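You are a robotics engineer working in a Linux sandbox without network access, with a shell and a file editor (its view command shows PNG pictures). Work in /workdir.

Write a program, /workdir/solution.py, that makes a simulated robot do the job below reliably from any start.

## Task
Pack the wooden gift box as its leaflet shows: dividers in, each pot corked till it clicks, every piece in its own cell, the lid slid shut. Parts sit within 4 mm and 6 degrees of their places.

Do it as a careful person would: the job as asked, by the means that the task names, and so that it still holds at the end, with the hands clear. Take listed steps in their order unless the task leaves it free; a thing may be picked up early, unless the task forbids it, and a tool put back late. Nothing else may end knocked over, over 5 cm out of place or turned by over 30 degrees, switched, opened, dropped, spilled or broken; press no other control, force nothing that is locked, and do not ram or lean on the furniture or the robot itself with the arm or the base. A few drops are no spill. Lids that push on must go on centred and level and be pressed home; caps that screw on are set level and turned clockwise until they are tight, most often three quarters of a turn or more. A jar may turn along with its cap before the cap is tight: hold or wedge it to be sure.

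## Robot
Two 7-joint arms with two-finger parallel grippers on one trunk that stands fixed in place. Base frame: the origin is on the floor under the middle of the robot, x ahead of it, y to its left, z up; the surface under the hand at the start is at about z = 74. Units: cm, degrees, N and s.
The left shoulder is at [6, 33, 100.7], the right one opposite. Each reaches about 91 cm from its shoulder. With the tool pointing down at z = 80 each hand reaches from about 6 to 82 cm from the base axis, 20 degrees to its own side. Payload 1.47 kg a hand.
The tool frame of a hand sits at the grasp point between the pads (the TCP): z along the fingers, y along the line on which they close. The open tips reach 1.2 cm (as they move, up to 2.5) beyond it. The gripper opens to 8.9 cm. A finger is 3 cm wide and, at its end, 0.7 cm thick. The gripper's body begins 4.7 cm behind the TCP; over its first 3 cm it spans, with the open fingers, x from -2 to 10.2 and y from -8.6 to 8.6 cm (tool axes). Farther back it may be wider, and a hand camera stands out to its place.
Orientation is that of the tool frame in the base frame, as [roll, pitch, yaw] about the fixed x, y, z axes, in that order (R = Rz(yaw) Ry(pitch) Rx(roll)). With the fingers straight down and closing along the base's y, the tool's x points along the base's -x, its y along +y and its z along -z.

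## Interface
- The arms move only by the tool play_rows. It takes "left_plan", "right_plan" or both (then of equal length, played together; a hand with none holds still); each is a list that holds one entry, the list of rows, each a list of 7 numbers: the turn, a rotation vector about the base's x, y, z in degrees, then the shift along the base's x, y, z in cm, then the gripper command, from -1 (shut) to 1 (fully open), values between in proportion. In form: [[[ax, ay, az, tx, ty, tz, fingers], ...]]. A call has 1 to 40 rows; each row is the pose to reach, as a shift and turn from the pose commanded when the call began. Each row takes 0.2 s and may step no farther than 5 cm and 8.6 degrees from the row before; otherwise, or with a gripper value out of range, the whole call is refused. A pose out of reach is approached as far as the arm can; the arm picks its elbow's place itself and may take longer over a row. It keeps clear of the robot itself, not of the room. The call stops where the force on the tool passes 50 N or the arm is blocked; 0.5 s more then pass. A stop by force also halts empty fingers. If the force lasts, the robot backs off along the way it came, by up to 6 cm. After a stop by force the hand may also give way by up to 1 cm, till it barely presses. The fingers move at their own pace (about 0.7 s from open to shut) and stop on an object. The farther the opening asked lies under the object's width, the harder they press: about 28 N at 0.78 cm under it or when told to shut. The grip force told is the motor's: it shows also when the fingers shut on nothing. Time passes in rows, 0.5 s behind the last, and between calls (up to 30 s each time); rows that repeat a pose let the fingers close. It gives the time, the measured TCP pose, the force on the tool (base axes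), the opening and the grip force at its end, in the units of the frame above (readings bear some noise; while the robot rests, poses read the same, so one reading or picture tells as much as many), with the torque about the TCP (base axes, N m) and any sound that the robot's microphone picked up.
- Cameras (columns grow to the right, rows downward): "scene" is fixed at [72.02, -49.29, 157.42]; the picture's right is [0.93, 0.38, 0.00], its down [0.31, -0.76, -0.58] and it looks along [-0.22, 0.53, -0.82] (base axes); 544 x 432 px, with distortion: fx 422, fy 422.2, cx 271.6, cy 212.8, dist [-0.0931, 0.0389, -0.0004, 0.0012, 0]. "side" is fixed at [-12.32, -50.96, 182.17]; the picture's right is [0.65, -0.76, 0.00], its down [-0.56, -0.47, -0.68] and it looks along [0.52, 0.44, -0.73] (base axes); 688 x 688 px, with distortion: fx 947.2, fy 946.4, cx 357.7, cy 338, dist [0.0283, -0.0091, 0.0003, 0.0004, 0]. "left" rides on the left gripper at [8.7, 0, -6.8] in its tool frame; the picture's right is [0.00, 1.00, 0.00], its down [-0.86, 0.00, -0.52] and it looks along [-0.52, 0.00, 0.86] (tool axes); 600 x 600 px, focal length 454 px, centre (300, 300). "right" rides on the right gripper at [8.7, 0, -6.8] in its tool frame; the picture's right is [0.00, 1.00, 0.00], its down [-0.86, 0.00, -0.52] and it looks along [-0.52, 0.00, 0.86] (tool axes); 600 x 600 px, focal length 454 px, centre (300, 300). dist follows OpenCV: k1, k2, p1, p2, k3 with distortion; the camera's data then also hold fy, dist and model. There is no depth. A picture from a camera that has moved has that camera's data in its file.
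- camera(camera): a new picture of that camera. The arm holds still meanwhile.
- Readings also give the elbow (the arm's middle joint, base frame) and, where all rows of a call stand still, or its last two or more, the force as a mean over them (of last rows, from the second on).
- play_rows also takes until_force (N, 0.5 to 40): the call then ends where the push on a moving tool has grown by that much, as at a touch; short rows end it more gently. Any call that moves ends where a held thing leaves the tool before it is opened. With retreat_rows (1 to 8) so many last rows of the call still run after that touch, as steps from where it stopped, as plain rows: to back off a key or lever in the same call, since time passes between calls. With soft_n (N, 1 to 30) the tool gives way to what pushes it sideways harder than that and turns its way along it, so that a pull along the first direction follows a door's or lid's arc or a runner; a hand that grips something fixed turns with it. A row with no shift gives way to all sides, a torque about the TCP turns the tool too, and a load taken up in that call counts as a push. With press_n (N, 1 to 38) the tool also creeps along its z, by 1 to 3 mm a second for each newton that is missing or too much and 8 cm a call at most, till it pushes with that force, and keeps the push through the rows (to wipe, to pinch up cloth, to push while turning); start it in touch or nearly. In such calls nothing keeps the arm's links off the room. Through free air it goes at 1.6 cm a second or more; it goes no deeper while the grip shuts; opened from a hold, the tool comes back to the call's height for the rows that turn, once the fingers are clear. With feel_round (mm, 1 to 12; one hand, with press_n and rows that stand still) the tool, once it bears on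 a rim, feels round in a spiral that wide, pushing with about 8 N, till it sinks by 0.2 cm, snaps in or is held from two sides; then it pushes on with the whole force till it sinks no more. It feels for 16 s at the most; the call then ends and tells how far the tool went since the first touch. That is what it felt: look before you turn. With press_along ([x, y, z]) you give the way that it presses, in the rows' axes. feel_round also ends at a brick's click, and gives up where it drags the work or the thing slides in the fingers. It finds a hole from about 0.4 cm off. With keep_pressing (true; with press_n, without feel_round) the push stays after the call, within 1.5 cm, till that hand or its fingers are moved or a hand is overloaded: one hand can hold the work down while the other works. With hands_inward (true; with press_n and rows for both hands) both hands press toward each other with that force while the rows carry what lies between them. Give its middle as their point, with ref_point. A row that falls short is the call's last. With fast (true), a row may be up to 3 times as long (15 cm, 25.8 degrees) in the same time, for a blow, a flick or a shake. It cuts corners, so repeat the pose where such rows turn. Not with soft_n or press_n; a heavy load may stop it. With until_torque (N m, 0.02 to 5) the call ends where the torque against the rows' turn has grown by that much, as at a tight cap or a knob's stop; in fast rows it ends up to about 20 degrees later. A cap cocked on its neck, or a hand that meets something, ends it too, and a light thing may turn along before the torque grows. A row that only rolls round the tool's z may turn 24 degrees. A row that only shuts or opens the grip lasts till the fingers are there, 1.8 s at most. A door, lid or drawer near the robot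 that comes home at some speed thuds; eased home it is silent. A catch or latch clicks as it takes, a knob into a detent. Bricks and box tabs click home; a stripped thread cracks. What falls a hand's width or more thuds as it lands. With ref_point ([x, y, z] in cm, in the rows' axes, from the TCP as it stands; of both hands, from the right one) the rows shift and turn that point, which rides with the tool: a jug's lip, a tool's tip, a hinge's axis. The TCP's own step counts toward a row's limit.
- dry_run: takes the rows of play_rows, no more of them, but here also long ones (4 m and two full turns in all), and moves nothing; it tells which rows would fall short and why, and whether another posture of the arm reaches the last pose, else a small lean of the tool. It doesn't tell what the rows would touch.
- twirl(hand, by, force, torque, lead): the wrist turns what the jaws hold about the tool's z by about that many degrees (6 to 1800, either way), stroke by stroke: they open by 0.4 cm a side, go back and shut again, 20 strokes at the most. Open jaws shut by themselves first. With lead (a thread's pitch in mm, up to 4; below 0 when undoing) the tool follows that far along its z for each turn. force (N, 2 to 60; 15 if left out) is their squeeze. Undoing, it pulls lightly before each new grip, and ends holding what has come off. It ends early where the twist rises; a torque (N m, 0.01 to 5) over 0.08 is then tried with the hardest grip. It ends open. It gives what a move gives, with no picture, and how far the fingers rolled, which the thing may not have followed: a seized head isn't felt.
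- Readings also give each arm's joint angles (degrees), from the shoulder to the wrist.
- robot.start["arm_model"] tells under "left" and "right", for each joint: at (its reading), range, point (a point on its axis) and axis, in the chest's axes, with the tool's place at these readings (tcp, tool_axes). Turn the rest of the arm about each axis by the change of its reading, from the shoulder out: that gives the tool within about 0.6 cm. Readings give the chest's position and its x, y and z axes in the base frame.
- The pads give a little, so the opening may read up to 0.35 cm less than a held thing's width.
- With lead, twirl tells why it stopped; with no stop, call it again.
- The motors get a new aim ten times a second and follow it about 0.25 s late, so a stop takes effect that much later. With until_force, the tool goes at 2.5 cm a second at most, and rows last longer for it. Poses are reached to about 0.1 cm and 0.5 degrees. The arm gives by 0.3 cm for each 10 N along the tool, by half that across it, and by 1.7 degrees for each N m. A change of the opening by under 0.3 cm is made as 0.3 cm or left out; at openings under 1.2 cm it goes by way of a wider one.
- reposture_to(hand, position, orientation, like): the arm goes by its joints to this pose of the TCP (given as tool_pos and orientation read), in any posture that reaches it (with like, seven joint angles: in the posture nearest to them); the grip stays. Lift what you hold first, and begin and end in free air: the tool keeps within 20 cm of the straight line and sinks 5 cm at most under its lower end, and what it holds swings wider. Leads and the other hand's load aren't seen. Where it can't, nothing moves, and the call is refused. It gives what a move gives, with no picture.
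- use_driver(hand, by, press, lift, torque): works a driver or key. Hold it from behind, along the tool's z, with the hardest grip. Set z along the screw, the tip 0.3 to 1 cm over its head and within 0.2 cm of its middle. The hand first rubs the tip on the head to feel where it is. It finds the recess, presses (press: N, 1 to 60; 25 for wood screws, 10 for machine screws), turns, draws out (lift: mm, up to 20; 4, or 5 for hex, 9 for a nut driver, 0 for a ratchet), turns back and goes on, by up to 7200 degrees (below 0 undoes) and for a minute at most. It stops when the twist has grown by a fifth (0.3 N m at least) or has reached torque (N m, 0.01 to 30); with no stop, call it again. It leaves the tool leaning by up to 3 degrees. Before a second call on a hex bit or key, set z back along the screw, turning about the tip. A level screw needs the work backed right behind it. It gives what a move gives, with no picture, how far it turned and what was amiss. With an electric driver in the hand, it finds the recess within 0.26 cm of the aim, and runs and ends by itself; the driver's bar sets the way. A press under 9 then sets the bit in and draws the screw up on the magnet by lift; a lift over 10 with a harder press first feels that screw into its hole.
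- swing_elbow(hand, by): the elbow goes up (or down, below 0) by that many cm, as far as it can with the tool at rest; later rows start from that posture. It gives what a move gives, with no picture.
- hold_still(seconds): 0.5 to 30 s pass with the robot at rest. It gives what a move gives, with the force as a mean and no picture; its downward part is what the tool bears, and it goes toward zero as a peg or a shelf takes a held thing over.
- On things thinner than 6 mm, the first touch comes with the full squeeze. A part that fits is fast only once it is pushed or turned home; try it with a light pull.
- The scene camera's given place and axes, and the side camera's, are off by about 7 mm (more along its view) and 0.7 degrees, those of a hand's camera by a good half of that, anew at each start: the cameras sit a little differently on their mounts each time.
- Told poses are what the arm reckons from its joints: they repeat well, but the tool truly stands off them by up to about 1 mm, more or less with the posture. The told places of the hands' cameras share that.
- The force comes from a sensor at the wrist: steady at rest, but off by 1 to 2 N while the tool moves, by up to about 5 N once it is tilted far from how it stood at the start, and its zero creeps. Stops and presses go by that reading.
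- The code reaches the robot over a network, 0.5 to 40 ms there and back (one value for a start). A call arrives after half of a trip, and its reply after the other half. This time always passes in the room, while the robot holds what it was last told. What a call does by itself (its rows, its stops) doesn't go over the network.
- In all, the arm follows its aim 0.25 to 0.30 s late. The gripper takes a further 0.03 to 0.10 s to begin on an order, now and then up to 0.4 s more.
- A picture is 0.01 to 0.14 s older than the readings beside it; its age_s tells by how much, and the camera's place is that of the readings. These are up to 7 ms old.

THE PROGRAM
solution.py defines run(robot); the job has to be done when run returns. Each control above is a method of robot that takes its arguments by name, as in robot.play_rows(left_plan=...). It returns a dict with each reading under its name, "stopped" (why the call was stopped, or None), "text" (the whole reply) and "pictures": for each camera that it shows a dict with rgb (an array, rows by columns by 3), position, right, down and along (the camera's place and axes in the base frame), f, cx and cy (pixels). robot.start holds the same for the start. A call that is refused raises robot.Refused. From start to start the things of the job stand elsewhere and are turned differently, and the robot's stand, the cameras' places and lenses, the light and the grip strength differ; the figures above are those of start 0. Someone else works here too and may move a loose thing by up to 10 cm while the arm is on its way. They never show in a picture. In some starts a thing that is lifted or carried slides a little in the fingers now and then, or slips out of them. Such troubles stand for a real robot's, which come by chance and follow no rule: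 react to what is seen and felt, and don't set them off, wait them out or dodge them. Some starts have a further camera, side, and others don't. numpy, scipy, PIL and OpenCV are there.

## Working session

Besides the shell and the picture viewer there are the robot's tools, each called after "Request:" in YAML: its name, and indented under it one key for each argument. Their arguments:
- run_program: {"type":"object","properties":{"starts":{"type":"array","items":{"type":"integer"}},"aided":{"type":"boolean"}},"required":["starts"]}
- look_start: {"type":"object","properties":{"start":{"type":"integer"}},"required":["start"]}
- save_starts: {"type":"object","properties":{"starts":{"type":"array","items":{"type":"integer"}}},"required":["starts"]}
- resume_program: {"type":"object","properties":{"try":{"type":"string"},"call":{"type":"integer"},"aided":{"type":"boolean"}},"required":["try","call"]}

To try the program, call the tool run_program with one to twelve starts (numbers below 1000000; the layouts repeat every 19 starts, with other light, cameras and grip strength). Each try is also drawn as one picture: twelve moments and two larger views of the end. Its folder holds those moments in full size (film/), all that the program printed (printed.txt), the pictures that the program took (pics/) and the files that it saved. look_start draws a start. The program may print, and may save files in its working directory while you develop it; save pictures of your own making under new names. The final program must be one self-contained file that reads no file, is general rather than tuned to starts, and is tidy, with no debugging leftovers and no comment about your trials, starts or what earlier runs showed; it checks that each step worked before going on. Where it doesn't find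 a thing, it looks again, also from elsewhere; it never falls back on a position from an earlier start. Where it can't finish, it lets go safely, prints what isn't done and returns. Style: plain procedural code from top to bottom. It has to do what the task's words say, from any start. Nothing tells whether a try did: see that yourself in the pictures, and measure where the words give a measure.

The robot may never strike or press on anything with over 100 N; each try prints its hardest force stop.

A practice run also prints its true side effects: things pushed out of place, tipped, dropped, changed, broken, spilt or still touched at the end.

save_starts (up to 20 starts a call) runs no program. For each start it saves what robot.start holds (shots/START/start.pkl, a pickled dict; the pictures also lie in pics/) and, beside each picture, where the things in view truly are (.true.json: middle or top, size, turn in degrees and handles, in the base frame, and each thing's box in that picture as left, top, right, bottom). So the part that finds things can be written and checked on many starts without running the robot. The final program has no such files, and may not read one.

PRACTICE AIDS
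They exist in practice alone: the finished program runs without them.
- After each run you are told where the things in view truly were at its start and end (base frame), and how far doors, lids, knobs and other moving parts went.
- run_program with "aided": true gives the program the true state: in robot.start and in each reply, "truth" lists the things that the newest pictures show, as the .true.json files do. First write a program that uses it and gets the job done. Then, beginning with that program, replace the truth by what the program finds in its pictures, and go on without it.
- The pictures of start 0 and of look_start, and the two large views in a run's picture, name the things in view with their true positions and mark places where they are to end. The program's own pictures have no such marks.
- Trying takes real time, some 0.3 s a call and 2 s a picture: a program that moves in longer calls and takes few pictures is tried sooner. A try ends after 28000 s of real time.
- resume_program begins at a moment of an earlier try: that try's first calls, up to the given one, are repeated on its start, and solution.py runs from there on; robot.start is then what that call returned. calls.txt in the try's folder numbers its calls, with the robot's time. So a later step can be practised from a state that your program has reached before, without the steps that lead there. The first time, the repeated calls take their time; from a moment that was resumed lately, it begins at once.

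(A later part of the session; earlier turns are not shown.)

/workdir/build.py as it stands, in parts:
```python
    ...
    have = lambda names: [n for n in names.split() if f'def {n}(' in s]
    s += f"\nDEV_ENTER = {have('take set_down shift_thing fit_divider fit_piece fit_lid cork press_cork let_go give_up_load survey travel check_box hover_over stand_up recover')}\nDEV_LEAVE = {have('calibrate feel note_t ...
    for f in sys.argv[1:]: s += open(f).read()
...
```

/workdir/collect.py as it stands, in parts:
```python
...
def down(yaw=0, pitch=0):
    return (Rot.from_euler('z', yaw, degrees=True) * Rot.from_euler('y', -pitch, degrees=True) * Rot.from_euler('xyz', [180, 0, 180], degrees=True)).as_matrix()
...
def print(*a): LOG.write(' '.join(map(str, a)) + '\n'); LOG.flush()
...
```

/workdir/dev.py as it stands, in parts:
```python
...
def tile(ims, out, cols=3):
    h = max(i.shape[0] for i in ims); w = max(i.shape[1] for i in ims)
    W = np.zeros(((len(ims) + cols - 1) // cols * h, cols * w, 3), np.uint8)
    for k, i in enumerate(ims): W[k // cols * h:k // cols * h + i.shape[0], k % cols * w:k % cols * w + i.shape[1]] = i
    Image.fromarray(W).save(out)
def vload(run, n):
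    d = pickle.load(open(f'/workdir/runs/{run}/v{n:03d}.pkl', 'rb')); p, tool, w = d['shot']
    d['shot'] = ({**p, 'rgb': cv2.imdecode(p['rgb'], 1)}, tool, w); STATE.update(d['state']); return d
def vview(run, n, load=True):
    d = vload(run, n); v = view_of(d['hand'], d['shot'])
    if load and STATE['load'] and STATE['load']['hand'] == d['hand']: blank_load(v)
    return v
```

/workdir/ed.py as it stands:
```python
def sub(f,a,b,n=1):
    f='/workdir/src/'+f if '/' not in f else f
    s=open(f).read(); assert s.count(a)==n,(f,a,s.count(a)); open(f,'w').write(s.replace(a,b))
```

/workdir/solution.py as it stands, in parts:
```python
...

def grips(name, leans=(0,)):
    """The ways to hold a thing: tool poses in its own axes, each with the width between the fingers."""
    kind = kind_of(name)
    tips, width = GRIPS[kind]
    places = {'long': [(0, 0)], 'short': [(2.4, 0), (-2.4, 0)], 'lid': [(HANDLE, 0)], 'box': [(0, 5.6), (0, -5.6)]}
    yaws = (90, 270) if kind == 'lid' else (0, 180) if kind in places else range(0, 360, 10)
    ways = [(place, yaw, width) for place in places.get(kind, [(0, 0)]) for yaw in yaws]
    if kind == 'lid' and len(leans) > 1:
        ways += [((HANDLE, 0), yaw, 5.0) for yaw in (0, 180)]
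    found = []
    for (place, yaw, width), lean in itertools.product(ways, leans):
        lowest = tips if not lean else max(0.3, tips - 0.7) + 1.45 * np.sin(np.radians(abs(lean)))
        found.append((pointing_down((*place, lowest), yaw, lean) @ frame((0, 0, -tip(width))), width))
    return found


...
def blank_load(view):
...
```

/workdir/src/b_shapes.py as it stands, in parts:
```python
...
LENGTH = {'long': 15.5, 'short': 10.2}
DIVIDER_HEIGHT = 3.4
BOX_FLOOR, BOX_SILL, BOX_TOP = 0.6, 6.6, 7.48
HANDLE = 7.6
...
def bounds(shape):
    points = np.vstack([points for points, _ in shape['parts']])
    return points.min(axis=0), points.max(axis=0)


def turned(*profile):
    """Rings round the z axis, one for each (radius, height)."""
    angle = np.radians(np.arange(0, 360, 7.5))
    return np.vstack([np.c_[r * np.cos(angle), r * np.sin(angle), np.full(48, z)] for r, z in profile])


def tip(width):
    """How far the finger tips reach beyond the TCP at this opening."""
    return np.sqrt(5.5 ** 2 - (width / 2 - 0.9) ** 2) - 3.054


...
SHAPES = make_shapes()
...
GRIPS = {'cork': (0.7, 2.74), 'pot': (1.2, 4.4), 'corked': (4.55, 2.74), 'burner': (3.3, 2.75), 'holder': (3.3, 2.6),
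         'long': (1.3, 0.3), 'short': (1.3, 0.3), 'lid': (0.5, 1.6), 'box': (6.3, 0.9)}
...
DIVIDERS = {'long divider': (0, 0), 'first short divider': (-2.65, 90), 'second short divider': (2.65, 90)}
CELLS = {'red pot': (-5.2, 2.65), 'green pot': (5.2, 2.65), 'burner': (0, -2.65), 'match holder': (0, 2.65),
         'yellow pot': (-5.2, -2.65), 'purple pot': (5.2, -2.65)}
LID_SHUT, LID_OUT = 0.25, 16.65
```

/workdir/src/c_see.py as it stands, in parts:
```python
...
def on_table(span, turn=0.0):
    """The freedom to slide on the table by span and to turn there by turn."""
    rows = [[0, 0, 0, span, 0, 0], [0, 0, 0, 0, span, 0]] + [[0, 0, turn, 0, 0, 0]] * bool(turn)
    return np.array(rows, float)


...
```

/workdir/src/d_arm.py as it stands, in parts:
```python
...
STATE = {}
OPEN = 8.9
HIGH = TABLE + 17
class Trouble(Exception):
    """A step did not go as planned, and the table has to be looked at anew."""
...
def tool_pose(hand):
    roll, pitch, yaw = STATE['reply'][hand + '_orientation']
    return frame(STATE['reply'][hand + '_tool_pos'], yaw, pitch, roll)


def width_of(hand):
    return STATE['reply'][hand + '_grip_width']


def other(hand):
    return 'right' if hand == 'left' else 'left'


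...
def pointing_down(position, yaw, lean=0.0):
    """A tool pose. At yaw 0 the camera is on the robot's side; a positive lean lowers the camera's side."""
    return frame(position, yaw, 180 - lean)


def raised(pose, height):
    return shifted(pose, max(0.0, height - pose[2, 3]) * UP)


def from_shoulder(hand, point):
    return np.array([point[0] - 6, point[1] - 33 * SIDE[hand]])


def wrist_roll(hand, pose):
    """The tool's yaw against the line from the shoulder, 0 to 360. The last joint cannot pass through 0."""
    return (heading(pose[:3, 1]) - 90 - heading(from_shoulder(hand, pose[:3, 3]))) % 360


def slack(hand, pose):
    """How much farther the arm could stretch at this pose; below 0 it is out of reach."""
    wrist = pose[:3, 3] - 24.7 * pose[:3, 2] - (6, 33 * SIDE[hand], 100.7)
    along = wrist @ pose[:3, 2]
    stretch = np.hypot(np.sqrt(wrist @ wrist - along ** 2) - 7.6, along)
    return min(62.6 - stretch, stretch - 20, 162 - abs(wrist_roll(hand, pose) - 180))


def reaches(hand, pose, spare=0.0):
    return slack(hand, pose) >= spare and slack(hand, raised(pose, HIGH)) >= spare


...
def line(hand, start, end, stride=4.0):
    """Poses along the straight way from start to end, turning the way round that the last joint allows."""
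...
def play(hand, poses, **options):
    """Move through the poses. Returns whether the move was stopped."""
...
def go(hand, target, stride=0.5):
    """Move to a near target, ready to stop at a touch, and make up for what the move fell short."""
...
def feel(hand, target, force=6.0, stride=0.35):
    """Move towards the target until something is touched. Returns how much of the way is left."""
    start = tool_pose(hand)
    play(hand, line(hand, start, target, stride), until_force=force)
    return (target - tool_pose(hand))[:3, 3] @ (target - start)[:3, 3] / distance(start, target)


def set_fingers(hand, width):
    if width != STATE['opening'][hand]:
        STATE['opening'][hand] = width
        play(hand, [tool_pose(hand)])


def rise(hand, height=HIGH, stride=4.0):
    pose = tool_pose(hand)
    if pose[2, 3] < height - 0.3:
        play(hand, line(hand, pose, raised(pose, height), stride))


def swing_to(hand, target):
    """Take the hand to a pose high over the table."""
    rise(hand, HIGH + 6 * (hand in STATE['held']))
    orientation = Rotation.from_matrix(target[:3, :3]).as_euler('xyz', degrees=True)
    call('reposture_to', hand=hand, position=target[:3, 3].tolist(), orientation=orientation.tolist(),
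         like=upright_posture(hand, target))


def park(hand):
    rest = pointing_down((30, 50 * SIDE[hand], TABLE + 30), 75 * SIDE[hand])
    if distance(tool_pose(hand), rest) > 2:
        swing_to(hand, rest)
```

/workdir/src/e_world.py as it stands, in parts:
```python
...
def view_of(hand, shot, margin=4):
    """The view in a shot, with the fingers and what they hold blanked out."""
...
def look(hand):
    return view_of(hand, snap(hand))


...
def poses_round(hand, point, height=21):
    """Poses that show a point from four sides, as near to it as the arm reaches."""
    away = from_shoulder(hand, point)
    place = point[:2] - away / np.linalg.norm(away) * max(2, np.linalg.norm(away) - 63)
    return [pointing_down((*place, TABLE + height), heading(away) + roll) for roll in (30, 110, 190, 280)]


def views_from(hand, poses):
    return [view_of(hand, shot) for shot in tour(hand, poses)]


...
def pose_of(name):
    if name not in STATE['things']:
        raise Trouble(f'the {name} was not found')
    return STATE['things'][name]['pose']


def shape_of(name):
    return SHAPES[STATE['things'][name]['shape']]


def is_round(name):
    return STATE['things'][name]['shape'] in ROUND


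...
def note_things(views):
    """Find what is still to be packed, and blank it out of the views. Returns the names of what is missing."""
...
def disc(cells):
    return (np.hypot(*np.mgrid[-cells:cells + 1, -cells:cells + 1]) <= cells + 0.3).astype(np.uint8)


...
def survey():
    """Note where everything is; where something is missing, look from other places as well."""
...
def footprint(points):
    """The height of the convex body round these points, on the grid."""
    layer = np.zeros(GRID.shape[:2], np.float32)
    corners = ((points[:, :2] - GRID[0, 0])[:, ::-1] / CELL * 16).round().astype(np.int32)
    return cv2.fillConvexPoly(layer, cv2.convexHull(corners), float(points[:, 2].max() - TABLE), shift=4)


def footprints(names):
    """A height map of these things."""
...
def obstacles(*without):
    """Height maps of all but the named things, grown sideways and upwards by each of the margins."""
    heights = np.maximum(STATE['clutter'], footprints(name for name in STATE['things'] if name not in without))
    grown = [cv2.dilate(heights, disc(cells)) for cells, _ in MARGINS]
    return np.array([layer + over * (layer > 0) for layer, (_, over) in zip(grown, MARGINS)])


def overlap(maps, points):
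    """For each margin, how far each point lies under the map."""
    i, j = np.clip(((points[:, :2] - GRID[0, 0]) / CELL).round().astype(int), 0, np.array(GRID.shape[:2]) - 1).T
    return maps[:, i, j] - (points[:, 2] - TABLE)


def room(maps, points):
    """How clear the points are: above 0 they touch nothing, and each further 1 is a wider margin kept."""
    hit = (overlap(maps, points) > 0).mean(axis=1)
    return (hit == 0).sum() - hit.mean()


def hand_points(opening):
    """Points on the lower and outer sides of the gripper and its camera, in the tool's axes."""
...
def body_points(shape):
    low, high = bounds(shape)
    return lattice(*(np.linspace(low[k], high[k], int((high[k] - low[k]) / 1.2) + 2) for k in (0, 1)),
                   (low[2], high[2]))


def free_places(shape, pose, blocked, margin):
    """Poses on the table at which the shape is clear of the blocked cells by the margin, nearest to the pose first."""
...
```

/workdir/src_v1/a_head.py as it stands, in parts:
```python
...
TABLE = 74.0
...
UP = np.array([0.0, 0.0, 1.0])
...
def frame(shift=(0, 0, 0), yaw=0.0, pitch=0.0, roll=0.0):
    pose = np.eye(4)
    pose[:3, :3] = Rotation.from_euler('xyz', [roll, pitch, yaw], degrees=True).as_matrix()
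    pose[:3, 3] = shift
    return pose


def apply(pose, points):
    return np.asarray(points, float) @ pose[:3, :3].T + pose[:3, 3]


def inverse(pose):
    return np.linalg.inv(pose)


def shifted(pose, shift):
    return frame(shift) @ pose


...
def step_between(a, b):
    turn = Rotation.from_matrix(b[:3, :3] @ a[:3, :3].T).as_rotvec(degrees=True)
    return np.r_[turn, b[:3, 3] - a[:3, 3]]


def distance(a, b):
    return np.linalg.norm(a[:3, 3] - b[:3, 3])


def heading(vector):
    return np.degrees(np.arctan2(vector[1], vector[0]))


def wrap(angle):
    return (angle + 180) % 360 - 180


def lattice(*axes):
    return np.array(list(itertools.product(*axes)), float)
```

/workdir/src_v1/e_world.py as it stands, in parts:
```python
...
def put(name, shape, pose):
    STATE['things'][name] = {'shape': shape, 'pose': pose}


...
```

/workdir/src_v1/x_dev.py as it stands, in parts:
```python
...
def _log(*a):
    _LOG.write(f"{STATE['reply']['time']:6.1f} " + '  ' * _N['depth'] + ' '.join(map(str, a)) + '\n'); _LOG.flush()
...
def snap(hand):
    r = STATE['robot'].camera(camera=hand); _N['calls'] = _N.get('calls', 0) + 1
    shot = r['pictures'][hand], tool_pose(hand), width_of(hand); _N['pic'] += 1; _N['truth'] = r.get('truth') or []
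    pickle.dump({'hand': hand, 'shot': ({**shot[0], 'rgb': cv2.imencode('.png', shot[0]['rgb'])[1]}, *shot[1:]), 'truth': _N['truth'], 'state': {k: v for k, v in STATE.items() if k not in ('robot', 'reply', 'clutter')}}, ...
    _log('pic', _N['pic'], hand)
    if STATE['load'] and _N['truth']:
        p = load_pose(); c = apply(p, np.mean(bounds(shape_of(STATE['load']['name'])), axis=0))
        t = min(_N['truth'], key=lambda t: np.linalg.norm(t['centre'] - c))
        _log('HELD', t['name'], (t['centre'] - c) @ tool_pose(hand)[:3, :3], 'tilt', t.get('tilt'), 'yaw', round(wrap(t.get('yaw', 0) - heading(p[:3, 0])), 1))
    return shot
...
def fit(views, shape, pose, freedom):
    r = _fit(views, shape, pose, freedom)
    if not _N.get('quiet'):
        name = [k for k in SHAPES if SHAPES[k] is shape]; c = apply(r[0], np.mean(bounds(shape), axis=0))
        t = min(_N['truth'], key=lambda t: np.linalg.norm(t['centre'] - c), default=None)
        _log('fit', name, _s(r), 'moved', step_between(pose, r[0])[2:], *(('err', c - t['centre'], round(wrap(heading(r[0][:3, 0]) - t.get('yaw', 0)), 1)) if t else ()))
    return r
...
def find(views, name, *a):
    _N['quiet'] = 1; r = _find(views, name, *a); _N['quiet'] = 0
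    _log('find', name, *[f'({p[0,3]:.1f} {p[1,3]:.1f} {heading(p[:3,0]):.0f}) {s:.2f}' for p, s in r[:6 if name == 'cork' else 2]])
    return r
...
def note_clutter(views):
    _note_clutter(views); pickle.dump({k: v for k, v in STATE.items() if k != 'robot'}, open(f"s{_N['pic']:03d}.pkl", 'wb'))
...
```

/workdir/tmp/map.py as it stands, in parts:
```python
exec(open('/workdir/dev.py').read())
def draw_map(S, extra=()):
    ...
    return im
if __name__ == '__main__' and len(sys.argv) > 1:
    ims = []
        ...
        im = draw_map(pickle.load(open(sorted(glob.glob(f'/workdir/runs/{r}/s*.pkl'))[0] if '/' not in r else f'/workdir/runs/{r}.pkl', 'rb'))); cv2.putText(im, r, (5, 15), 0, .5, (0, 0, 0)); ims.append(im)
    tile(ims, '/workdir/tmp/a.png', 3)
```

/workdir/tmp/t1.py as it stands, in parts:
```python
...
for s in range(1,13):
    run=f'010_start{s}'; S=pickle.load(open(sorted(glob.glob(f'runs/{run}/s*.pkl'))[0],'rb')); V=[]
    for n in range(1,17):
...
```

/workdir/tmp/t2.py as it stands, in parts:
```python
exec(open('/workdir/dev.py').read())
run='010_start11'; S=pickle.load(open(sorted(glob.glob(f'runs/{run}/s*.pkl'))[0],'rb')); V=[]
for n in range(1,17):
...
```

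```bash
cd /workdir && cat > src/f_hand.py <<'E'

# ---------------------------------------------------------------- taking, carrying and setting down

# Room that is left under a load, as it may have slid down in the fingers.
SLIDE = 2.2


def kind_of(name):
    return STATE['things'][name]['shape'].split()[-1]


def grips(name, leans=(0,)):
    """The ways to hold a thing: tool poses in its own axes, each with the width between the fingers."""
    kind = kind_of(name)
    tips, width = GRIPS[kind]
    places = {'long': [(0, 0)], 'short': [(2.1, 0), (-2.1, 0)], 'lid': [(HANDLE, 0)], 'box': [(0, 5.6), (0, -5.6)]}
    yaws = (90, 270) if kind == 'lid' else (0, 180) if kind in places else range(0, 360, 10)
    ways = [(place, yaw, width) for place in places.get(kind, [(0, 0)]) for yaw in yaws]
    if kind == 'lid' and len(leans) > 1:
        ways += [((HANDLE, 0), yaw, 5.0) for yaw in (0, 180)]
    found = []
    for (place, yaw, width), lean in itertools.product(ways, leans):
        lowest = tips if not lean else max(0.3, tips - 0.7) + 1.45 * np.sin(np.radians(abs(lean)))
        found.append((pointing_down((*place, lowest), yaw, lean) @ frame((0, 0, -tip(width))), width))
    return found


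def opening_for(width):
    return min(OPEN, width + (1.3 if width < 1 else 2.0))


def rank(hand, tool, width, maps):
    """How good it is to bring the opened hand to this pose; below 0 it is out of reach or touches something."""
    if not reaches(hand, tool):
        return -np.inf
    lean = np.degrees(np.arccos(min(1.0, -tool[2, 2])))
    ease = min(abs(wrap(wrist_roll(hand, tool))), 100) / 300 + min(slack(hand, tool), 8) / 24
    clear = room(maps, apply(tool, hand_points(opening_for(width))))
    return clear * (1 - lean / 50) + 0.1 * ease if clear > 0 else clear


def best_grip(hand, name, ways=None):
    """The best of the ways to hold the thing where it is, as (rank, tool pose in its axes, width)."""
    maps = obstacles(name)
    ranked = [(rank(hand, pose_of(name) @ grip, width, maps), grip, width)
              for grip, width in (grips(name) if ways is None else ways)]
    return max(ranked, key=lambda entry: entry[0], default=(-np.inf, None, None))


def travel(hand, target):
    """Up as far as the way needs, across, and down to the target."""
    start, load = tool_pose(hand), STATE['held'].get(hand)
    if not load and (distance(start, target) > 12 or len(line(hand, start, target)) > 8):
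        swing_to(hand, raised(target, HIGH))
        return go(hand, target)
    points = hand_points(width_of(hand))
    if load:
        points = np.vstack([points, apply(inverse(load['grip']), body_points(SHAPES[load['shape']])) + (0, 0, 1.2)])
    maps, plans = obstacles()[3:4], []
    middle = (start[:3, 3] + target[:3, 3]) / 2
    for pull in (0, 8, 16):
        inward = from_shoulder(hand, middle) * pull / np.linalg.norm(from_shoulder(hand, middle))
        turns = [shifted(pose, (*(middle[:2] - inward - pose[:2, 3]), 0)) for pose in (start, target) if pull]
        stops = [start, *turns, target]
        way = [pose for a, b in zip(stops, stops[1:]) for pose in line(hand, a, b, 1.0)]
        height = max(pose[2, 3] + max(0, overlap(maps, apply(pose, points)).max()) for pose in [start] + way)
        if all(slack(hand, raised(pose, height)) > -1.2 for pose in way):
            plans.append((height + pull / 4, height, stops))
    if not plans:
        raise Trouble(f'there is no free way for the {hand} hand')
    _, height, stops = min(plans, key=lambda plan: plan[0])
    stops = [start] + [raised(pose, height) for pose in stops]
    way = [pose for a, b in zip(stops, stops[1:]) for pose in line(hand, a, b, 2.0 if load else 4.0)]
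    if play(hand, way + way[-1:]):
        raise Trouble(f'the {hand} hand was stopped on its way')
    go(hand, target)


def check_place(views, name, span=1.2, least=0.42):
    """Note the pose that a thing has in these views. Returns by how much that has changed."""
    old = pose_of(name)
    pose, score = fit(views, shape_of(name), old, on_table(span, 0 if is_round(name) else 3 * span))
    if score < least:
        raise Trouble(f'the {name} is not where it was')
    STATE['things'][name]['pose'] = pose
    step = step_between(old, pose)
    return np.linalg.norm(step[3:]) + abs(step[2]) / 8


def hover_over(hand, name, pose_for, least=0.42):
    """Go to the pose that belongs to the thing's pose, and follow the thing until it is seen to stay put."""
    for _ in range(5):
        travel(hand, pose_for(pose_of(name)))
        if check_place([look(hand)], name, least=least) < 0.35:
            return go(hand, pose_for(pose_of(name)))
    raise Trouble(f'the {name} does not stay put')


def look_aslant(hand, name, hover):
    """A divider is edge-on to the camera of the hand that takes it, so it is measured with the hand turned."""
    views = []
    for pose in (pose_of(name) @ hover @ frame((0, 0, -3), turn) for turn in (45, -45)):
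        if reaches(hand, pose):
            travel(hand, raised(pose, TABLE + 13))
            views.append(look(hand))
    check_place(views, name, 0.6, 0.3)
    travel(hand, pose_of(name) @ hover)


def reach_for(hand, name, grip, width):
    """Look at the thing and bring the open fingers round it."""
    top = bounds(shape_of(name))[1][2]
    hover = grip @ frame((0, 0, grip[2, 3] - tip(width) - top - (3.0 if name in ('lid', 'box') else 2.2)))
    rise(hand, pose_of(name)[2, 3] + top + 4)
    set_fingers(hand, opening_for(width))
    if name in DIVIDERS:
        look_aslant(hand, name, hover)
    else:
        hover_over(hand, name, lambda pose: pose @ hover)
    if feel(hand, pose_of(name) @ grip, stride=0.5) > 0.4:
        raise Trouble(f'the fingers met something on the way down to the {name}')
    if is_round(name) and check_place([look(hand)], name, 0.8, 0.3) > 0.5:
        raise Trouble(f'the {name} is not between the fingers')


def take(hand, name, grip, width):
    """Grip the thing in the given way, and note how it sits in the hand."""
    park(other(hand))
    reach_for(hand, name, grip, width)
    set_fingers(hand, 0)
    if abs(width_of(hand) - width) > min(0.35, width / 2):
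        raise Trouble(f'the fingers did not close on the {name}')
    seat, planned = inverse(tool_pose(hand)) @ pose_of(name), inverse(grip)
    seat[1, 3] = planned[1, 3]
    if not is_round(name):
        seat[:3, :3] = planned[:3, :3]
    STATE['held'][hand] = {'name': name, 'shape': STATE['things'].pop(name)['shape'], 'grip': inverse(seat),
                           'width': width_of(hand)}


def holding_at(hand, pose):
    """The tool pose that puts the held thing at this pose."""
    return pose @ STATE['held'][hand]['grip']


def load_pose(hand):
    return tool_pose(hand) @ inverse(STATE['held'][hand]['grip'])


def reseat(hand, rest):
    """Touch the held thing down on a level rest. If it has slid in the fingers, grip it anew as it stands there."""
    load, target = STATE['held'][hand], holding_at(hand, rest)
    for _ in range(4):
        early = feel(hand, shifted(target, -0.5 * UP), 10, 0.2) - 0.5
        if not -0.3 < early < SLIDE:
            break
        if early < 0.17:
            return rise(hand, target[2, 3] + 1.2, 0.6)
        set_fingers(hand, max(1.3, load['width'] + 0.8))
        go(hand, target, 0.4)
        set_fingers(hand, 0)
        rise(hand, target[2, 3] + SLIDE, 0.6)
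    raise Trouble(f"the {load['name']} does not sit right in the fingers")


def let_go(hand, by=1.6):
    """Open the fingers by so much and draw them straight back."""
    pose, place, load = tool_pose(hand), load_pose(hand), STATE['held'].pop(hand)
    put(load['name'], load['shape'], place)
    set_fingers(hand, min(OPEN, load['width'] + by))
    play(hand, line(hand, pose, pose @ frame((0, 0, -5.5)), 1.5))


def set_down(hand, pose):
    """Carry the held thing to this pose on the table and leave it there."""
    name = STATE['held'][hand]['name']
    travel(hand, holding_at(hand, shifted(pose, SLIDE * UP)))
    if feel(hand, holding_at(hand, shifted(pose, -0.3 * UP)), 5, 0.2) > SLIDE:
        raise Trouble(f'the {name} met something before it reached the table')
    let_go(hand)
    STATE['things'][name]['pose'] = pose


def set_aside(hand):
    """Put what the hand holds on the nearest free place."""
    load, maps = STATE['held'][hand], obstacles()
    near = load_pose(hand)
    near[:2, 3] = 50, 12 * SIDE[hand]
    park(other(hand))
    for pose in free_places(load['shape'], near, maps[0] > 0, 2.0):
        if reaches(hand, holding_at(hand, pose), 3) and rank(hand, holding_at(hand, pose), load['width'], maps) > 3:
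            return set_down(hand, pose)
    raise Trouble(f"there is no free place for the {load['name']}")


def shift_thing(name, suits, reserved=False):
    """Move a thing, with whichever hand reaches it, to the nearest free place that suits."""
    maps, source = obstacles(name), pose_of(name)
    ways = [(rank(hand, source @ grip, width, maps), hand, grip, width)
            for hand in free_hands() for grip, width in grips(name, (0, -18, -32))]
    ways = sorted((way for way in ways if way[0] > -np.inf), key=lambda way: -way[0])
    ways = [way for way in ways if way[0] > min(ways[0][0] - 1, 1)]
    for pose in free_places(STATE['things'][name]['shape'], source, (maps[0] > 0) | reserved, 2.0) if ways else ():
        if suits(pose, maps):
            for _, hand, grip, width in ways:
                if rank(hand, pose @ grip, width, maps) > 1:
                    take(hand, name, grip, width)
                    return set_down(hand, pose)
    raise Trouble(f'there is no way to move the {name} to a better place')


def within_grasp(hands, ways):
    """A test for places at which one of the hands can take a thing easily in one of the ways."""
    return lambda pose, maps: any(reaches(hand, pose @ grip, 3) and rank(hand, pose @ grip, width, maps) > 2
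                                  for hand in hands for grip, width in ways[::1 + len(ways) // 10])


def bring_near(name, hand, ways=None):
    """See to it that this hand can take the thing in one of the ways. Returns the best way."""
    ways = grips(name) if ways is None else ways
    if best_grip(hand, name, ways)[0] == -np.inf:
        shift_thing(name, within_grasp([hand], ways))
    return best_grip(hand, name, ways)[1:]

E
cat > src/g_box.py <<'E'

# ---------------------------------------------------------------- where the box has to stand

SLANT = 22


def fixed_obstacles():
    return obstacles(*(name for name in STATE['things'] if name != 'stand'))


def divider_rests(name):
    """Poses in the box's axes at which a divider stands along a rim."""
    rims = [(-0.5, 5.6, 0), (-0.5, -5.6, 0)] + [(-8.45, 0, 90)] * ('short' in name)
    return [frame((x, y, BOX_TOP), yaw + flip) for x, y, yaw in rims for flip in (0, 180)]


def divider_ways(name, maps, spare=0.0):
    """The ways to bring a divider into the box: its merit, the hand, its grip, its rest on a rim and its seat."""
    box, (x, yaw), ways = pose_of('box'), DIVIDERS[name], []
    holds = [(0, hand, load['grip']) for hand, load in STATE['held'].items() if load['name'] == name]
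    if not holds:
        around = obstacles(*list(DIVIDERS)[:list(DIVIDERS).index(name) + 1])
        holds = [(rank(hand, pose_of(name) @ grip, width, around), hand, grip)
                 for hand in SIDE for grip, width in grips(name)]
    for (merit, hand, grip), flip in itertools.product([hold for hold in holds if hold[0] >= 0], (0, 180)):
        seat = frame((x, 0, BOX_FLOOR), yaw + flip)
        if all(reaches(hand, box @ seat @ frame(yaw=turn) @ grip, spare) for turn in (0, SLANT)):
            for rest in divider_rests(name):
                poses = [box @ place @ grip for place in (rest, seat)]
                clear = min(rank(hand, pose, 0.3, maps) for pose in poses)
                if clear > 1 and reaches(hand, poses[0], spare):
                    ease = min(6, *(slack(hand, pose) for pose in poses)) / 6 - len(line(hand, *poses)) / 25
                    ways.append((min(merit, clear) + ease, hand, grip, rest, seat))
    return ways


def cell_poses(hand, name, maps, spare=0.0):
    """Tool poses over a cell that this hand reaches, closing along the box; their height is still to be set."""
    poses = [pose_of('box') @ pointing_down((*CELLS[name], 6.5), yaw) for yaw in (90, 270)]
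    return [pose for pose in poses if reaches(hand, pose, spare) and rank(hand, pose, 1.5, maps) > 1]


def brace_poses(hand, maps, spare=0.0):
    """Tool poses at which this hand bears on the closed end of the box, with its arm on its own side."""
    box = pose_of('box')
    poses = [box @ pointing_down((-8.45, 0, BOX_TOP + tip(0)), yaw) for yaw in (0, 25, -25, 50, -50)]
    return [pose for pose in poses if box[1, 0] * SIDE[hand] < 0.1 and reaches(hand, pose, spare)
            and rank(hand, pose, 0, maps) > 2]


def lid_ways(hand, maps, spare=0.0):
    """The ways to hold the lid with which this hand can slide it in, while the other holds the box down."""
    places = [pose_of('box') @ frame((x, 0, BOX_SILL)) for x in (LID_OUT + 1, LID_OUT / 2, LID_REST)]
    points = body_points(SHAPES['lid'])
    return [(grip, width) for grip, width in grips('lid')
            if all(reaches(hand, place @ grip, spare) for place in places)
            and all(room(maps, apply(place, np.vstack([points, apply(grip, hand_points(width))]))) > 3
                    for place in places) and brace_poses(other(hand), maps, spare)]


def box_suits(maps, spare):
    """Whether the box stands so that it can be filled or, once it is full, shut."""
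    todo = [name for name in (*CELLS, *DIVIDERS) if name not in STATE['packed']]
    if not todo:
        return any(lid_ways(hand, maps, spare) for hand in SIDE)
    return all(any(cell_poses(hand, name, maps, spare) for hand in SIDE) if name in CELLS
               else divider_ways(name, maps, spare) for name in todo)


def drag_ways(source, target, maps):
    """The ways to drag the box past all that is fixed: the hand, its grip, the cells swept, the loose things there."""
    corners = SHAPES['box']['parts'][0][0]
    loose = {name: footprints([name]) > 0 for name in STATE['things'] if name not in ('box', 'stand', *DIVIDERS)}
    fixed = obstacles('box', *loose)[0] > 0
    for hand, (grip, width) in itertools.product(free_hands(), grips('box')):
        way = [source @ grip] + line(hand, source @ grip, target @ grip, 1.5)
        if all(rank(hand, pose, width, maps) > 1 for pose in [way[0], way[-1], *way[2:-1:2]]):
            cells = [footprint(apply(pose @ inverse(grip), corners)) > 0 for pose in way]
            swept = cv2.dilate(np.any(cells, axis=0).astype(np.uint8), disc(2)) > 0
            goal = cv2.dilate(cells[-1].astype(np.uint8), disc(4)) > 0
            swept = swept & (cv2.dilate(cells[0].astype(np.uint8), disc(2)) == 0) | np.any(cells[1:], axis=0) | goal
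            if not (swept & fixed).any():
                yield hand, grip, swept, [name for name in loose if (swept & loose[name]).any()]


def plan_drag(maps):
    """The cheapest drag to a place where the box suits, counting its length, its turn and the things in its way."""
    source, best, least = pose_of('box'), None, np.inf
    places = lattice(np.arange(40, 73, 2), np.arange(-30, 31, 2), np.arange(-180, 180, 12))
    lengths = np.linalg.norm(places[:, :2] - source[:2, 3], axis=1) + abs(places[:, 2]) / 8
    outline = lattice(np.linspace(-9.7, 9.7, 9), np.linspace(-7, 7, 7), [0.5])
    for length, (x, y, turn) in sorted(zip(lengths, places.tolist())):
        if length > least:
            break
        target = frame((x, y, TABLE), heading(source[:3, 0]) + turn)
        put('box', 'box', target)
        suits = overlap(maps[:1], apply(target, outline)).max() < 0 and box_suits(maps, 1.5)
        put('box', 'box', source)
        for hand, grip, swept, names in drag_ways(source, target, maps) if suits else ():
            if length + 8 * len(names) < least:
                best, least = (target, hand, grip, swept, names), length + 8 * len(names)
    if not best:
        raise Trouble('there is no way to bring the box to a better place')
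    return best


def check_box(hand):
    """Measure the box from above. Returns the views."""
    views = views_from(hand, poses_round(hand, pose_of('box')[:3, 3])[1:3])
    check_place(views, 'box', 1.5, 0.5)
    return views


def settle_box():
    """Drag the box by its wall, but only if its cells are out of reach or the lid has no room to slide in."""
    maps = fixed_obstacles()
    if box_suits(maps, 0.0):
        return
    target, hand, grip, swept, names = plan_drag(maps)
    for name in names:
        shift_thing(name, within_grasp(SIDE, grips(name)), swept)
    take(hand, 'box', grip, GRIPS['box'][1])
    stopped = play(hand, line(hand, tool_pose(hand), shifted(holding_at(hand, target), 0.1 * UP), 0.6), until_force=15)
    place = load_pose(hand)
    let_go(hand, 1.2)
    put('box', 'box', frame((*place[:2, 3], TABLE), heading(place[:3, 0])))
    if stopped:
        raise Trouble('the box met something as it was dragged')
    check_box(hand)

E
git -C /workdir status >/dev/null 2>&1; rm src/g_job.py; cat > src/h_job.py <<'E'

# ---------------------------------------------------------------- the job

def pack(name):
    STATE['packed'].append(name)
    del STATE['things'][name]


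def fit_divider(name):
    """Lower a divider into the box at a slant, square it up over the ribs, and push it to the floor."""
    ways = divider_ways(name, fixed_obstacles())
    if not ways:
        raise Trouble(f'no hand can bring the {name} to the box')
    _, hand, grip, rest, seat = max(ways, key=lambda way: way[0])
    if hand in free_hands():
        take(hand, name, grip, GRIPS[kind_of(name)][1])
        rise(hand, tool_pose(hand)[2, 3] + 2.5, 0.8)
    park(other(hand))

    def at(height, slant):
        return holding_at(hand, pose_of('box') @ seat @ frame((0, 0, height - BOX_FLOOR), slant))
    hover_over(hand, 'box', lambda box: holding_at(hand, box @ rest @ frame((0, 0, SLIDE))), 0.45)
    reseat(hand, pose_of('box') @ rest)
    hover_over(hand, 'box', lambda box: at(BOX_TOP + SLIDE, SLANT), 0.45)
    over_ribs = 4.1 if 'long' in name else 4.8
    if feel(hand, at(over_ribs, SLANT), 4) > 0.3:
        raise Trouble(f'the {name} met the rim of the box')
    go(hand, at(over_ribs, 0), 0.5)
    if feel(hand, at(BOX_FLOOR - 0.35, 0), 10, 0.25) > 0.8:
        raise Trouble(f'the {name} did not slide into its slots')
    let_go(hand, 1.2)
    pack(name)


def mouth_ways():
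    """The ways to hold a cork in the mouth of a pot."""
    return [(pointing_down((0, 0, 6.7), yaw), GRIPS['cork'][1]) for yaw in range(0, 360, 10)]


def hands_for_mouth(name):
    """The hands that reach the mouth of the pot, which is brought nearer if there is none."""
    if all(best_grip(hand, name, mouth_ways())[0] < 0 for hand in SIDE):
        shift_thing(name, within_grasp(SIDE, mouth_ways()))
    return [hand for hand in SIDE if best_grip(hand, name, mouth_ways())[0] >= 0]


def cork(name):
    """Set a cork into the pot where it stands."""
    corks, maps = [which for which in STATE['things'] if which.startswith('cork')], fixed_obstacles()
    if not corks:
        raise Trouble('no cork was found')

    def merit(choice):
        hand, which = choice
        return (np.clip(best_grip(hand, which)[0], -6, 3) + bool(cell_poses(hand, name, maps)) / 2
                - distance(pose_of(which), pose_of(name)) / 15)
    hand, which = max(itertools.product(hands_for_mouth(name), corks), key=merit)
    take(hand, which, *bring_near(which, hand))
    over = best_grip(hand, name, mouth_ways())[1]
    spin = frame(yaw=heading(over[:3, 1]) - heading(STATE['held'][hand]['grip'][:3, 1]))

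    def at(pot, height):
        return holding_at(hand, pot @ frame((0, 0, height)) @ spin)
    hover_over(hand, name, lambda pot: at(pot, 7.0), 0.35)
    STATE['heard'] = ''
    if not 0.15 < feel(hand, at(pose_of(name), 3.3), 7, 0.2) < 2.0:
        raise Trouble(f'the cork did not enter the {name}')
    let_go(hand)
    del STATE['things'][which]
    put(name, name.replace(' pot', ' corked'), pose_of(name))
    STATE['corked'][name] = which
    if 'snap' in STATE['heard']:
        STATE['clicked'].append(name)


def press_cork(name):
    """Press on the cork's top with shut fingers until it clicks."""
    hand = min(hands_for_mouth(name), key=lambda hand: distance(tool_pose(hand), pose_of(name)))
    over = best_grip(hand, name, mouth_ways())[1]
    on_top = shifted(over, (CORKED_HEIGHT + tip(0) - over[2, 3]) * UP)
    park(other(hand))
    set_fingers(hand, 0)
    hover_over(hand, name, lambda pot: shifted(pot @ on_top, 4.2 * UP), 0.3)
    STATE['heard'] = ''
    if not 0.1 < feel(hand, shifted(pose_of(name) @ on_top, -0.4 * UP), 5, 0.25) < 1.4:
        raise Trouble(f'the cork does not sit in the {name}')
    for force in (20, 30, 38):
        if 'snap' not in STATE['heard']:
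            play(hand, [tool_pose(hand)] * 8, press_n=force)
    if 'snap' not in STATE['heard']:
        feel(hand, shifted(pose_of(name) @ on_top, -1.6 * UP), 40, 0.1)
    rise(hand, pose_of(name)[2, 3] + on_top[2, 3] + 2.5, 1.0)
    if 'snap' not in STATE['heard']:
        raise Trouble(f'the cork of the {name} did not click')
    STATE['clicked'].append(name)


def fit_piece(name):
    """Cork it if it is a pot, and stand it in its cell."""
    pose_of(name)
    if name.endswith('pot') and name not in STATE['corked']:
        cork(name)
    if name.endswith('pot') and name not in STATE['clicked']:
        press_cork(name)
    maps = fixed_obstacles()
    hand = max((hand for hand in SIDE if cell_poses(hand, name, maps)),
               key=lambda hand: min(best_grip(hand, name)[0], 3) - distance(tool_pose(hand), pose_of(name)) / 50)
    take(hand, name, *bring_near(name, hand))
    over = max(cell_poses(hand, name, maps),
               key=lambda pose: min(rank(hand, pose, 2.7, maps), 4) - len(line(hand, tool_pose(hand), pose)) / 50)
    spin = frame(yaw=heading((inverse(pose_of('box')) @ over)[:3, 1]) - heading(STATE['held'][hand]['grip'][:3, 1]))

    def at(box, height):
        return holding_at(hand, box @ frame((*CELLS[name], height)) @ spin)
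    hover_over(hand, 'box', lambda box: at(box, BOX_TOP + SLIDE), 0.45)
    if feel(hand, at(pose_of('box'), BOX_FLOOR - 0.15), 5, 0.3) > SLIDE + 0.2:
        raise Trouble(f'the {name} did not go down into its cell')
    let_go(hand, 0.5)
    look(hand)
    pack(name)


def hold_box_down(hand):
    """Bear on the closed end of the box with shut fingers, and keep pressing."""
    maps = fixed_obstacles()
    pose = max(brace_poses(hand, maps), key=lambda pose: min(slack(hand, pose), 8) + pose[:3, 0] @ -pose_of('box')[:3, 0])
    set_fingers(hand, 0)
    swing_to(hand, raised(pose, HIGH))
    go(hand, shifted(pose, 1.5 * UP))
    if not 0.2 < feel(hand, shifted(pose, -0.6 * UP), 5, 0.25) < 1.0:
        raise Trouble(f'the {hand} hand did not find the rim of the box')
    play(hand, [tool_pose(hand)] * 6, press_n=18, keep_pressing=True)


def fit_lid():
    """Lay the lid's far edge on the sill, start it in the grooves, and push it home with a loose grip."""
    maps = fixed_obstacles()
    hand = max(SIDE, key=lambda hand: (bool(lid_ways(hand, maps)), best_grip(hand, 'lid', lid_ways(hand, maps))[0]))
    take(hand, 'lid', *bring_near('lid', hand, lid_ways(hand, maps)))
    grip = STATE['held'][hand]['grip']

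    def at(x, height, dip=0.0, y=0.0):
        return pose_of('box') @ frame((x + HANDLE, y, height), pitch=-dip) @ frame((-HANDLE, 0, 0)) @ grip
    hover_over(hand, 'box', lambda box: at(LID_REST, BOX_TOP + SLIDE), 0.4)
    reseat(hand, pose_of('box') @ frame((LID_REST, 0, BOX_TOP)))
    hover_over(hand, 'box', lambda box: at(2, BOX_TOP + SLIDE), 0.4)
    go(hand, at(LID_OUT, BOX_TOP + 1.2, 1))
    hold_box_down(other(hand))
    for y, lift in ((0, 0), (0.15, 0), (-0.15, 0), (0, 0.15), (0, -0.15)):
        go(hand, at(LID_OUT, BOX_SILL + 0.18 + lift, 1, y), 0.3)
        if feel(hand, at(LID_OUT - 4, BOX_SILL + 0.08 + lift, 0.3, y), 9, 0.2) < 1.2:
            break
        go(hand, at(LID_OUT, BOX_SILL + 0.18 + lift, 1, y), 0.3)
    else:
        raise Trouble('the lid did not enter its grooves')
    del STATE['held'][hand]
    set_fingers(hand, GRIPS['lid'][1] + 1.0)
    feel(hand, at(LID_SHUT - 1.0, BOX_SILL + 0.08), 12, 0.3)
    clear_hands()
    views = check_box(hand)
    pose, score = fit(views, SHAPES['lid'], pose_of('box') @ frame((LID_SHUT, 0, BOX_SILL)), on_table(0.8))
    if score < 0.35 or apply(inverse(pose_of('box')), pose[:3, 3])[0] > LID_SHUT + 0.2:
        raise Trouble('the lid is not shut')
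    STATE['packed'].append('lid')


def clear_hands():
    """Take both hands straight up; empty ones first let go of whatever they touch."""
    for hand in SIDE:
        if tool_pose(hand)[2, 3] < HIGH - 0.5:
            if hand in free_hands():
                set_fingers(hand, min(OPEN, max(STATE['opening'][hand], width_of(hand) + 0.5)))
            rise(hand, HIGH, 1.5)


def look_anew():
    """Look the table over, and put down what a hand holds. Only a divider is kept, as it cannot stand alone."""
    clear_hands()
    survey()
    for hand, load in list(STATE['held'].items()):
        if load['name'] not in DIVIDERS:
            set_aside(hand)


def run(robot):
    STATE.update(robot=robot, reply=robot.start, heard='', opening={'left': OPEN, 'right': OPEN}, lens={},
                 calibrated=False, things={}, held={}, corked={}, clicked=[], packed=[])
    steps, troubles, lost = [*DIVIDERS, *CELLS, 'lid'], [], True
    while len(STATE['packed']) < len(steps) and len(troubles) < 14 and not any(troubles.count(t) > 3 for t in troubles):
        name = steps[len(STATE['packed'])]
        try:
            if lost:
                look_anew()
            lost = False
            settle_box()
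            if name in DIVIDERS:
                fit_divider(name)
            elif name in CELLS:
                fit_piece(name)
            else:
                fit_lid()
        except (Trouble, robot.Refused) as trouble:
            print(f'Looking again: {trouble}.')
            troubles.append(str(trouble))
            lost = True
    for hand in SIDE:
        try:
            clear_hands()
            if hand in STATE['held']:
                set_aside(hand)
            park(hand)
        except (Trouble, robot.Refused) as trouble:
            print(f'While letting go: {trouble}.')
    left = steps[len(STATE['packed']):]
    print('Not done: ' + ', '.join(left) + '.' if left else 'The box is packed and shut.')
E
python3 - <<'E'
exec(open('ed.py').read())
sub('b_shapes.py',"LID_SHUT, LID_OUT = 0.25, 16.65","# The lid's middle along the box: when it is shut, when its far edge is on the sill, and when it rests on the rims.\nLID_SHUT, LID_OUT, LID_REST = 0.25, 16.65, -1.5")
sub('b_shapes.py',"DIVIDER_HEIGHT = 3.4\n","DIVIDER_HEIGHT, CORKED_HEIGHT = 3.4, 5.85\n")
sub('x_dev.py',"""    if STATE['load'] and _N['truth']:
        p = load_pose(); c = apply(p, np.mean(bounds(shape_of(STATE['load']['name'])), axis=0))""","""    if hand in STATE['held'] and _N['truth']:
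        p = load_pose(hand); c = apply(p, np.mean(bounds(SHAPES[STATE['held'][hand]['shape']]), axis=0))""")
sub('x_dev.py',"_log('find', name,","r and _log('find', name,")
sub('/workdir/build.py',"let_go give_up_load survey travel check_box hover_over stand_up recover","let_go set_aside survey travel check_box hover_over stand_up recover reseat plan_drag hold_box_down look_anew")
sub('/workdir/dev.py',"""    if load and STATE['load'] and STATE['load']['hand'] == d['hand']: blank_load(v)
""","")
sub('/workdir/dev.py',"STATE.update(d['state']); return d","STATE.update({'held': {}, **d['state']}); return d")
sub('f_hand.py',"""def grips(name, leans=(0,)):
    \"\"\"The ways to hold a thing: tool poses in its own axes, each with the width between the fingers.\"\"\"
    kind = kind_of(name)
""","""def grips(name, leans=(0,)):
    \"\"\"The ways to hold a thing: tool poses in its own axes, each with the width between the fingers.\"\"\"
    kind = name if name == 'lid' else kind_of(name)
""")
E
cat > tmp/t3.py <<'E'
exec(open('/workdir/dev.py').read())
exec(open('/workdir/tmp/map.py').read().split("if __name__")[0].split('\n',1)[1])
ims=[]
for s in map(int,sys.argv[1:]):
    run=f'010_start{s}'; S=pickle.load(open(sorted(glob.glob(f'runs/{run}/s*.pkl'))[0],'rb')); V=[]
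    for n in range(1,17):
        d=vload(run,n); STATE['lens']=S['lens']; V.append(view_of(d['hand'],d['shot']))
    STATE.update(things={},held={},corked={},packed=[],clicked=[])
    t=time.time(); miss=note_things(V); note_clutter(V); o=[s,miss,round(time.time()-t,1)]; extra=[]
    S=dict(STATE,things={k:dict(v) for k,v in STATE['things'].items()})
    for stage in (0,1):
        if stage:
            STATE['packed']=[*DIVIDERS,*CELLS]; STATE['things']={k:v for k,v in STATE['things'].items() if k in('box','lid','stand')}
        maps=fixed_obstacles(); t=time.time()
        if box_suits(maps,0): o.append('ok'); continue
        try:
            target,hand,grip,swept,names=plan_drag(maps); o.append((hand,step_between(pose_of('box'),target)[2:5].round().tolist(),names,round(time.time()-t,1))); put('box','box',target); extra.append(target)
        except Trouble as e: o.append(str(e))
    print(*o); ims.append(cv2.resize(draw_map(S,extra),None,fx=.6,fy=.6,interpolation=cv2.INTER_AREA))
tile(ims,'tmp/a.png',3)
E
python3 build.py && python3 tmp/t3.py 1 2 3 4 5 6 7 8 9 10 11 12
```

```text
1496 lines
1 [] 6.1 ok ('left', [36.0, 1.0, 0.0], [], 0.0)
2 [] 5.8 ('left', [0.0, -0.0, -2.0], [], 0.1) ('left', [0.0, -2.0, -2.0], [], 0.0)
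3 [] 5.9 ('left', [-12.0, -8.0, -1.0], ['cork 1', 'cork 2'], 29.5) ok
4 [] 6.1 ('left', [-12.0, -4.0, 1.0], ['cork 1'], 5.3) ok
5 [] 6.1 ('right', [12.0, -12.0, 6.0], ['yellow pot', 'purple pot'], 49.3) ('left', [-12.0, 0.0, 0.0], [], 0.0)
6 [] 5.7 ('left', [0.0, 2.0, -2.0], [], 0.3) ok
7 [] 5.8 ('right', [-36.0, -5.0, 3.0], [], 2.9) ok
8 [] 6.2 ok ('left', [-0.0, -4.0, 0.0], [], 0.0)
9 [] 6.3 ok ok
10 [] 6.4 ('right', [72.0, -5.0, 4.0], [], 9.8) ok
11 [] 6.6 ok ok
12 [] 6.3 ('left', [60.0, -5.0, -1.0], [], 3.8) ok
```

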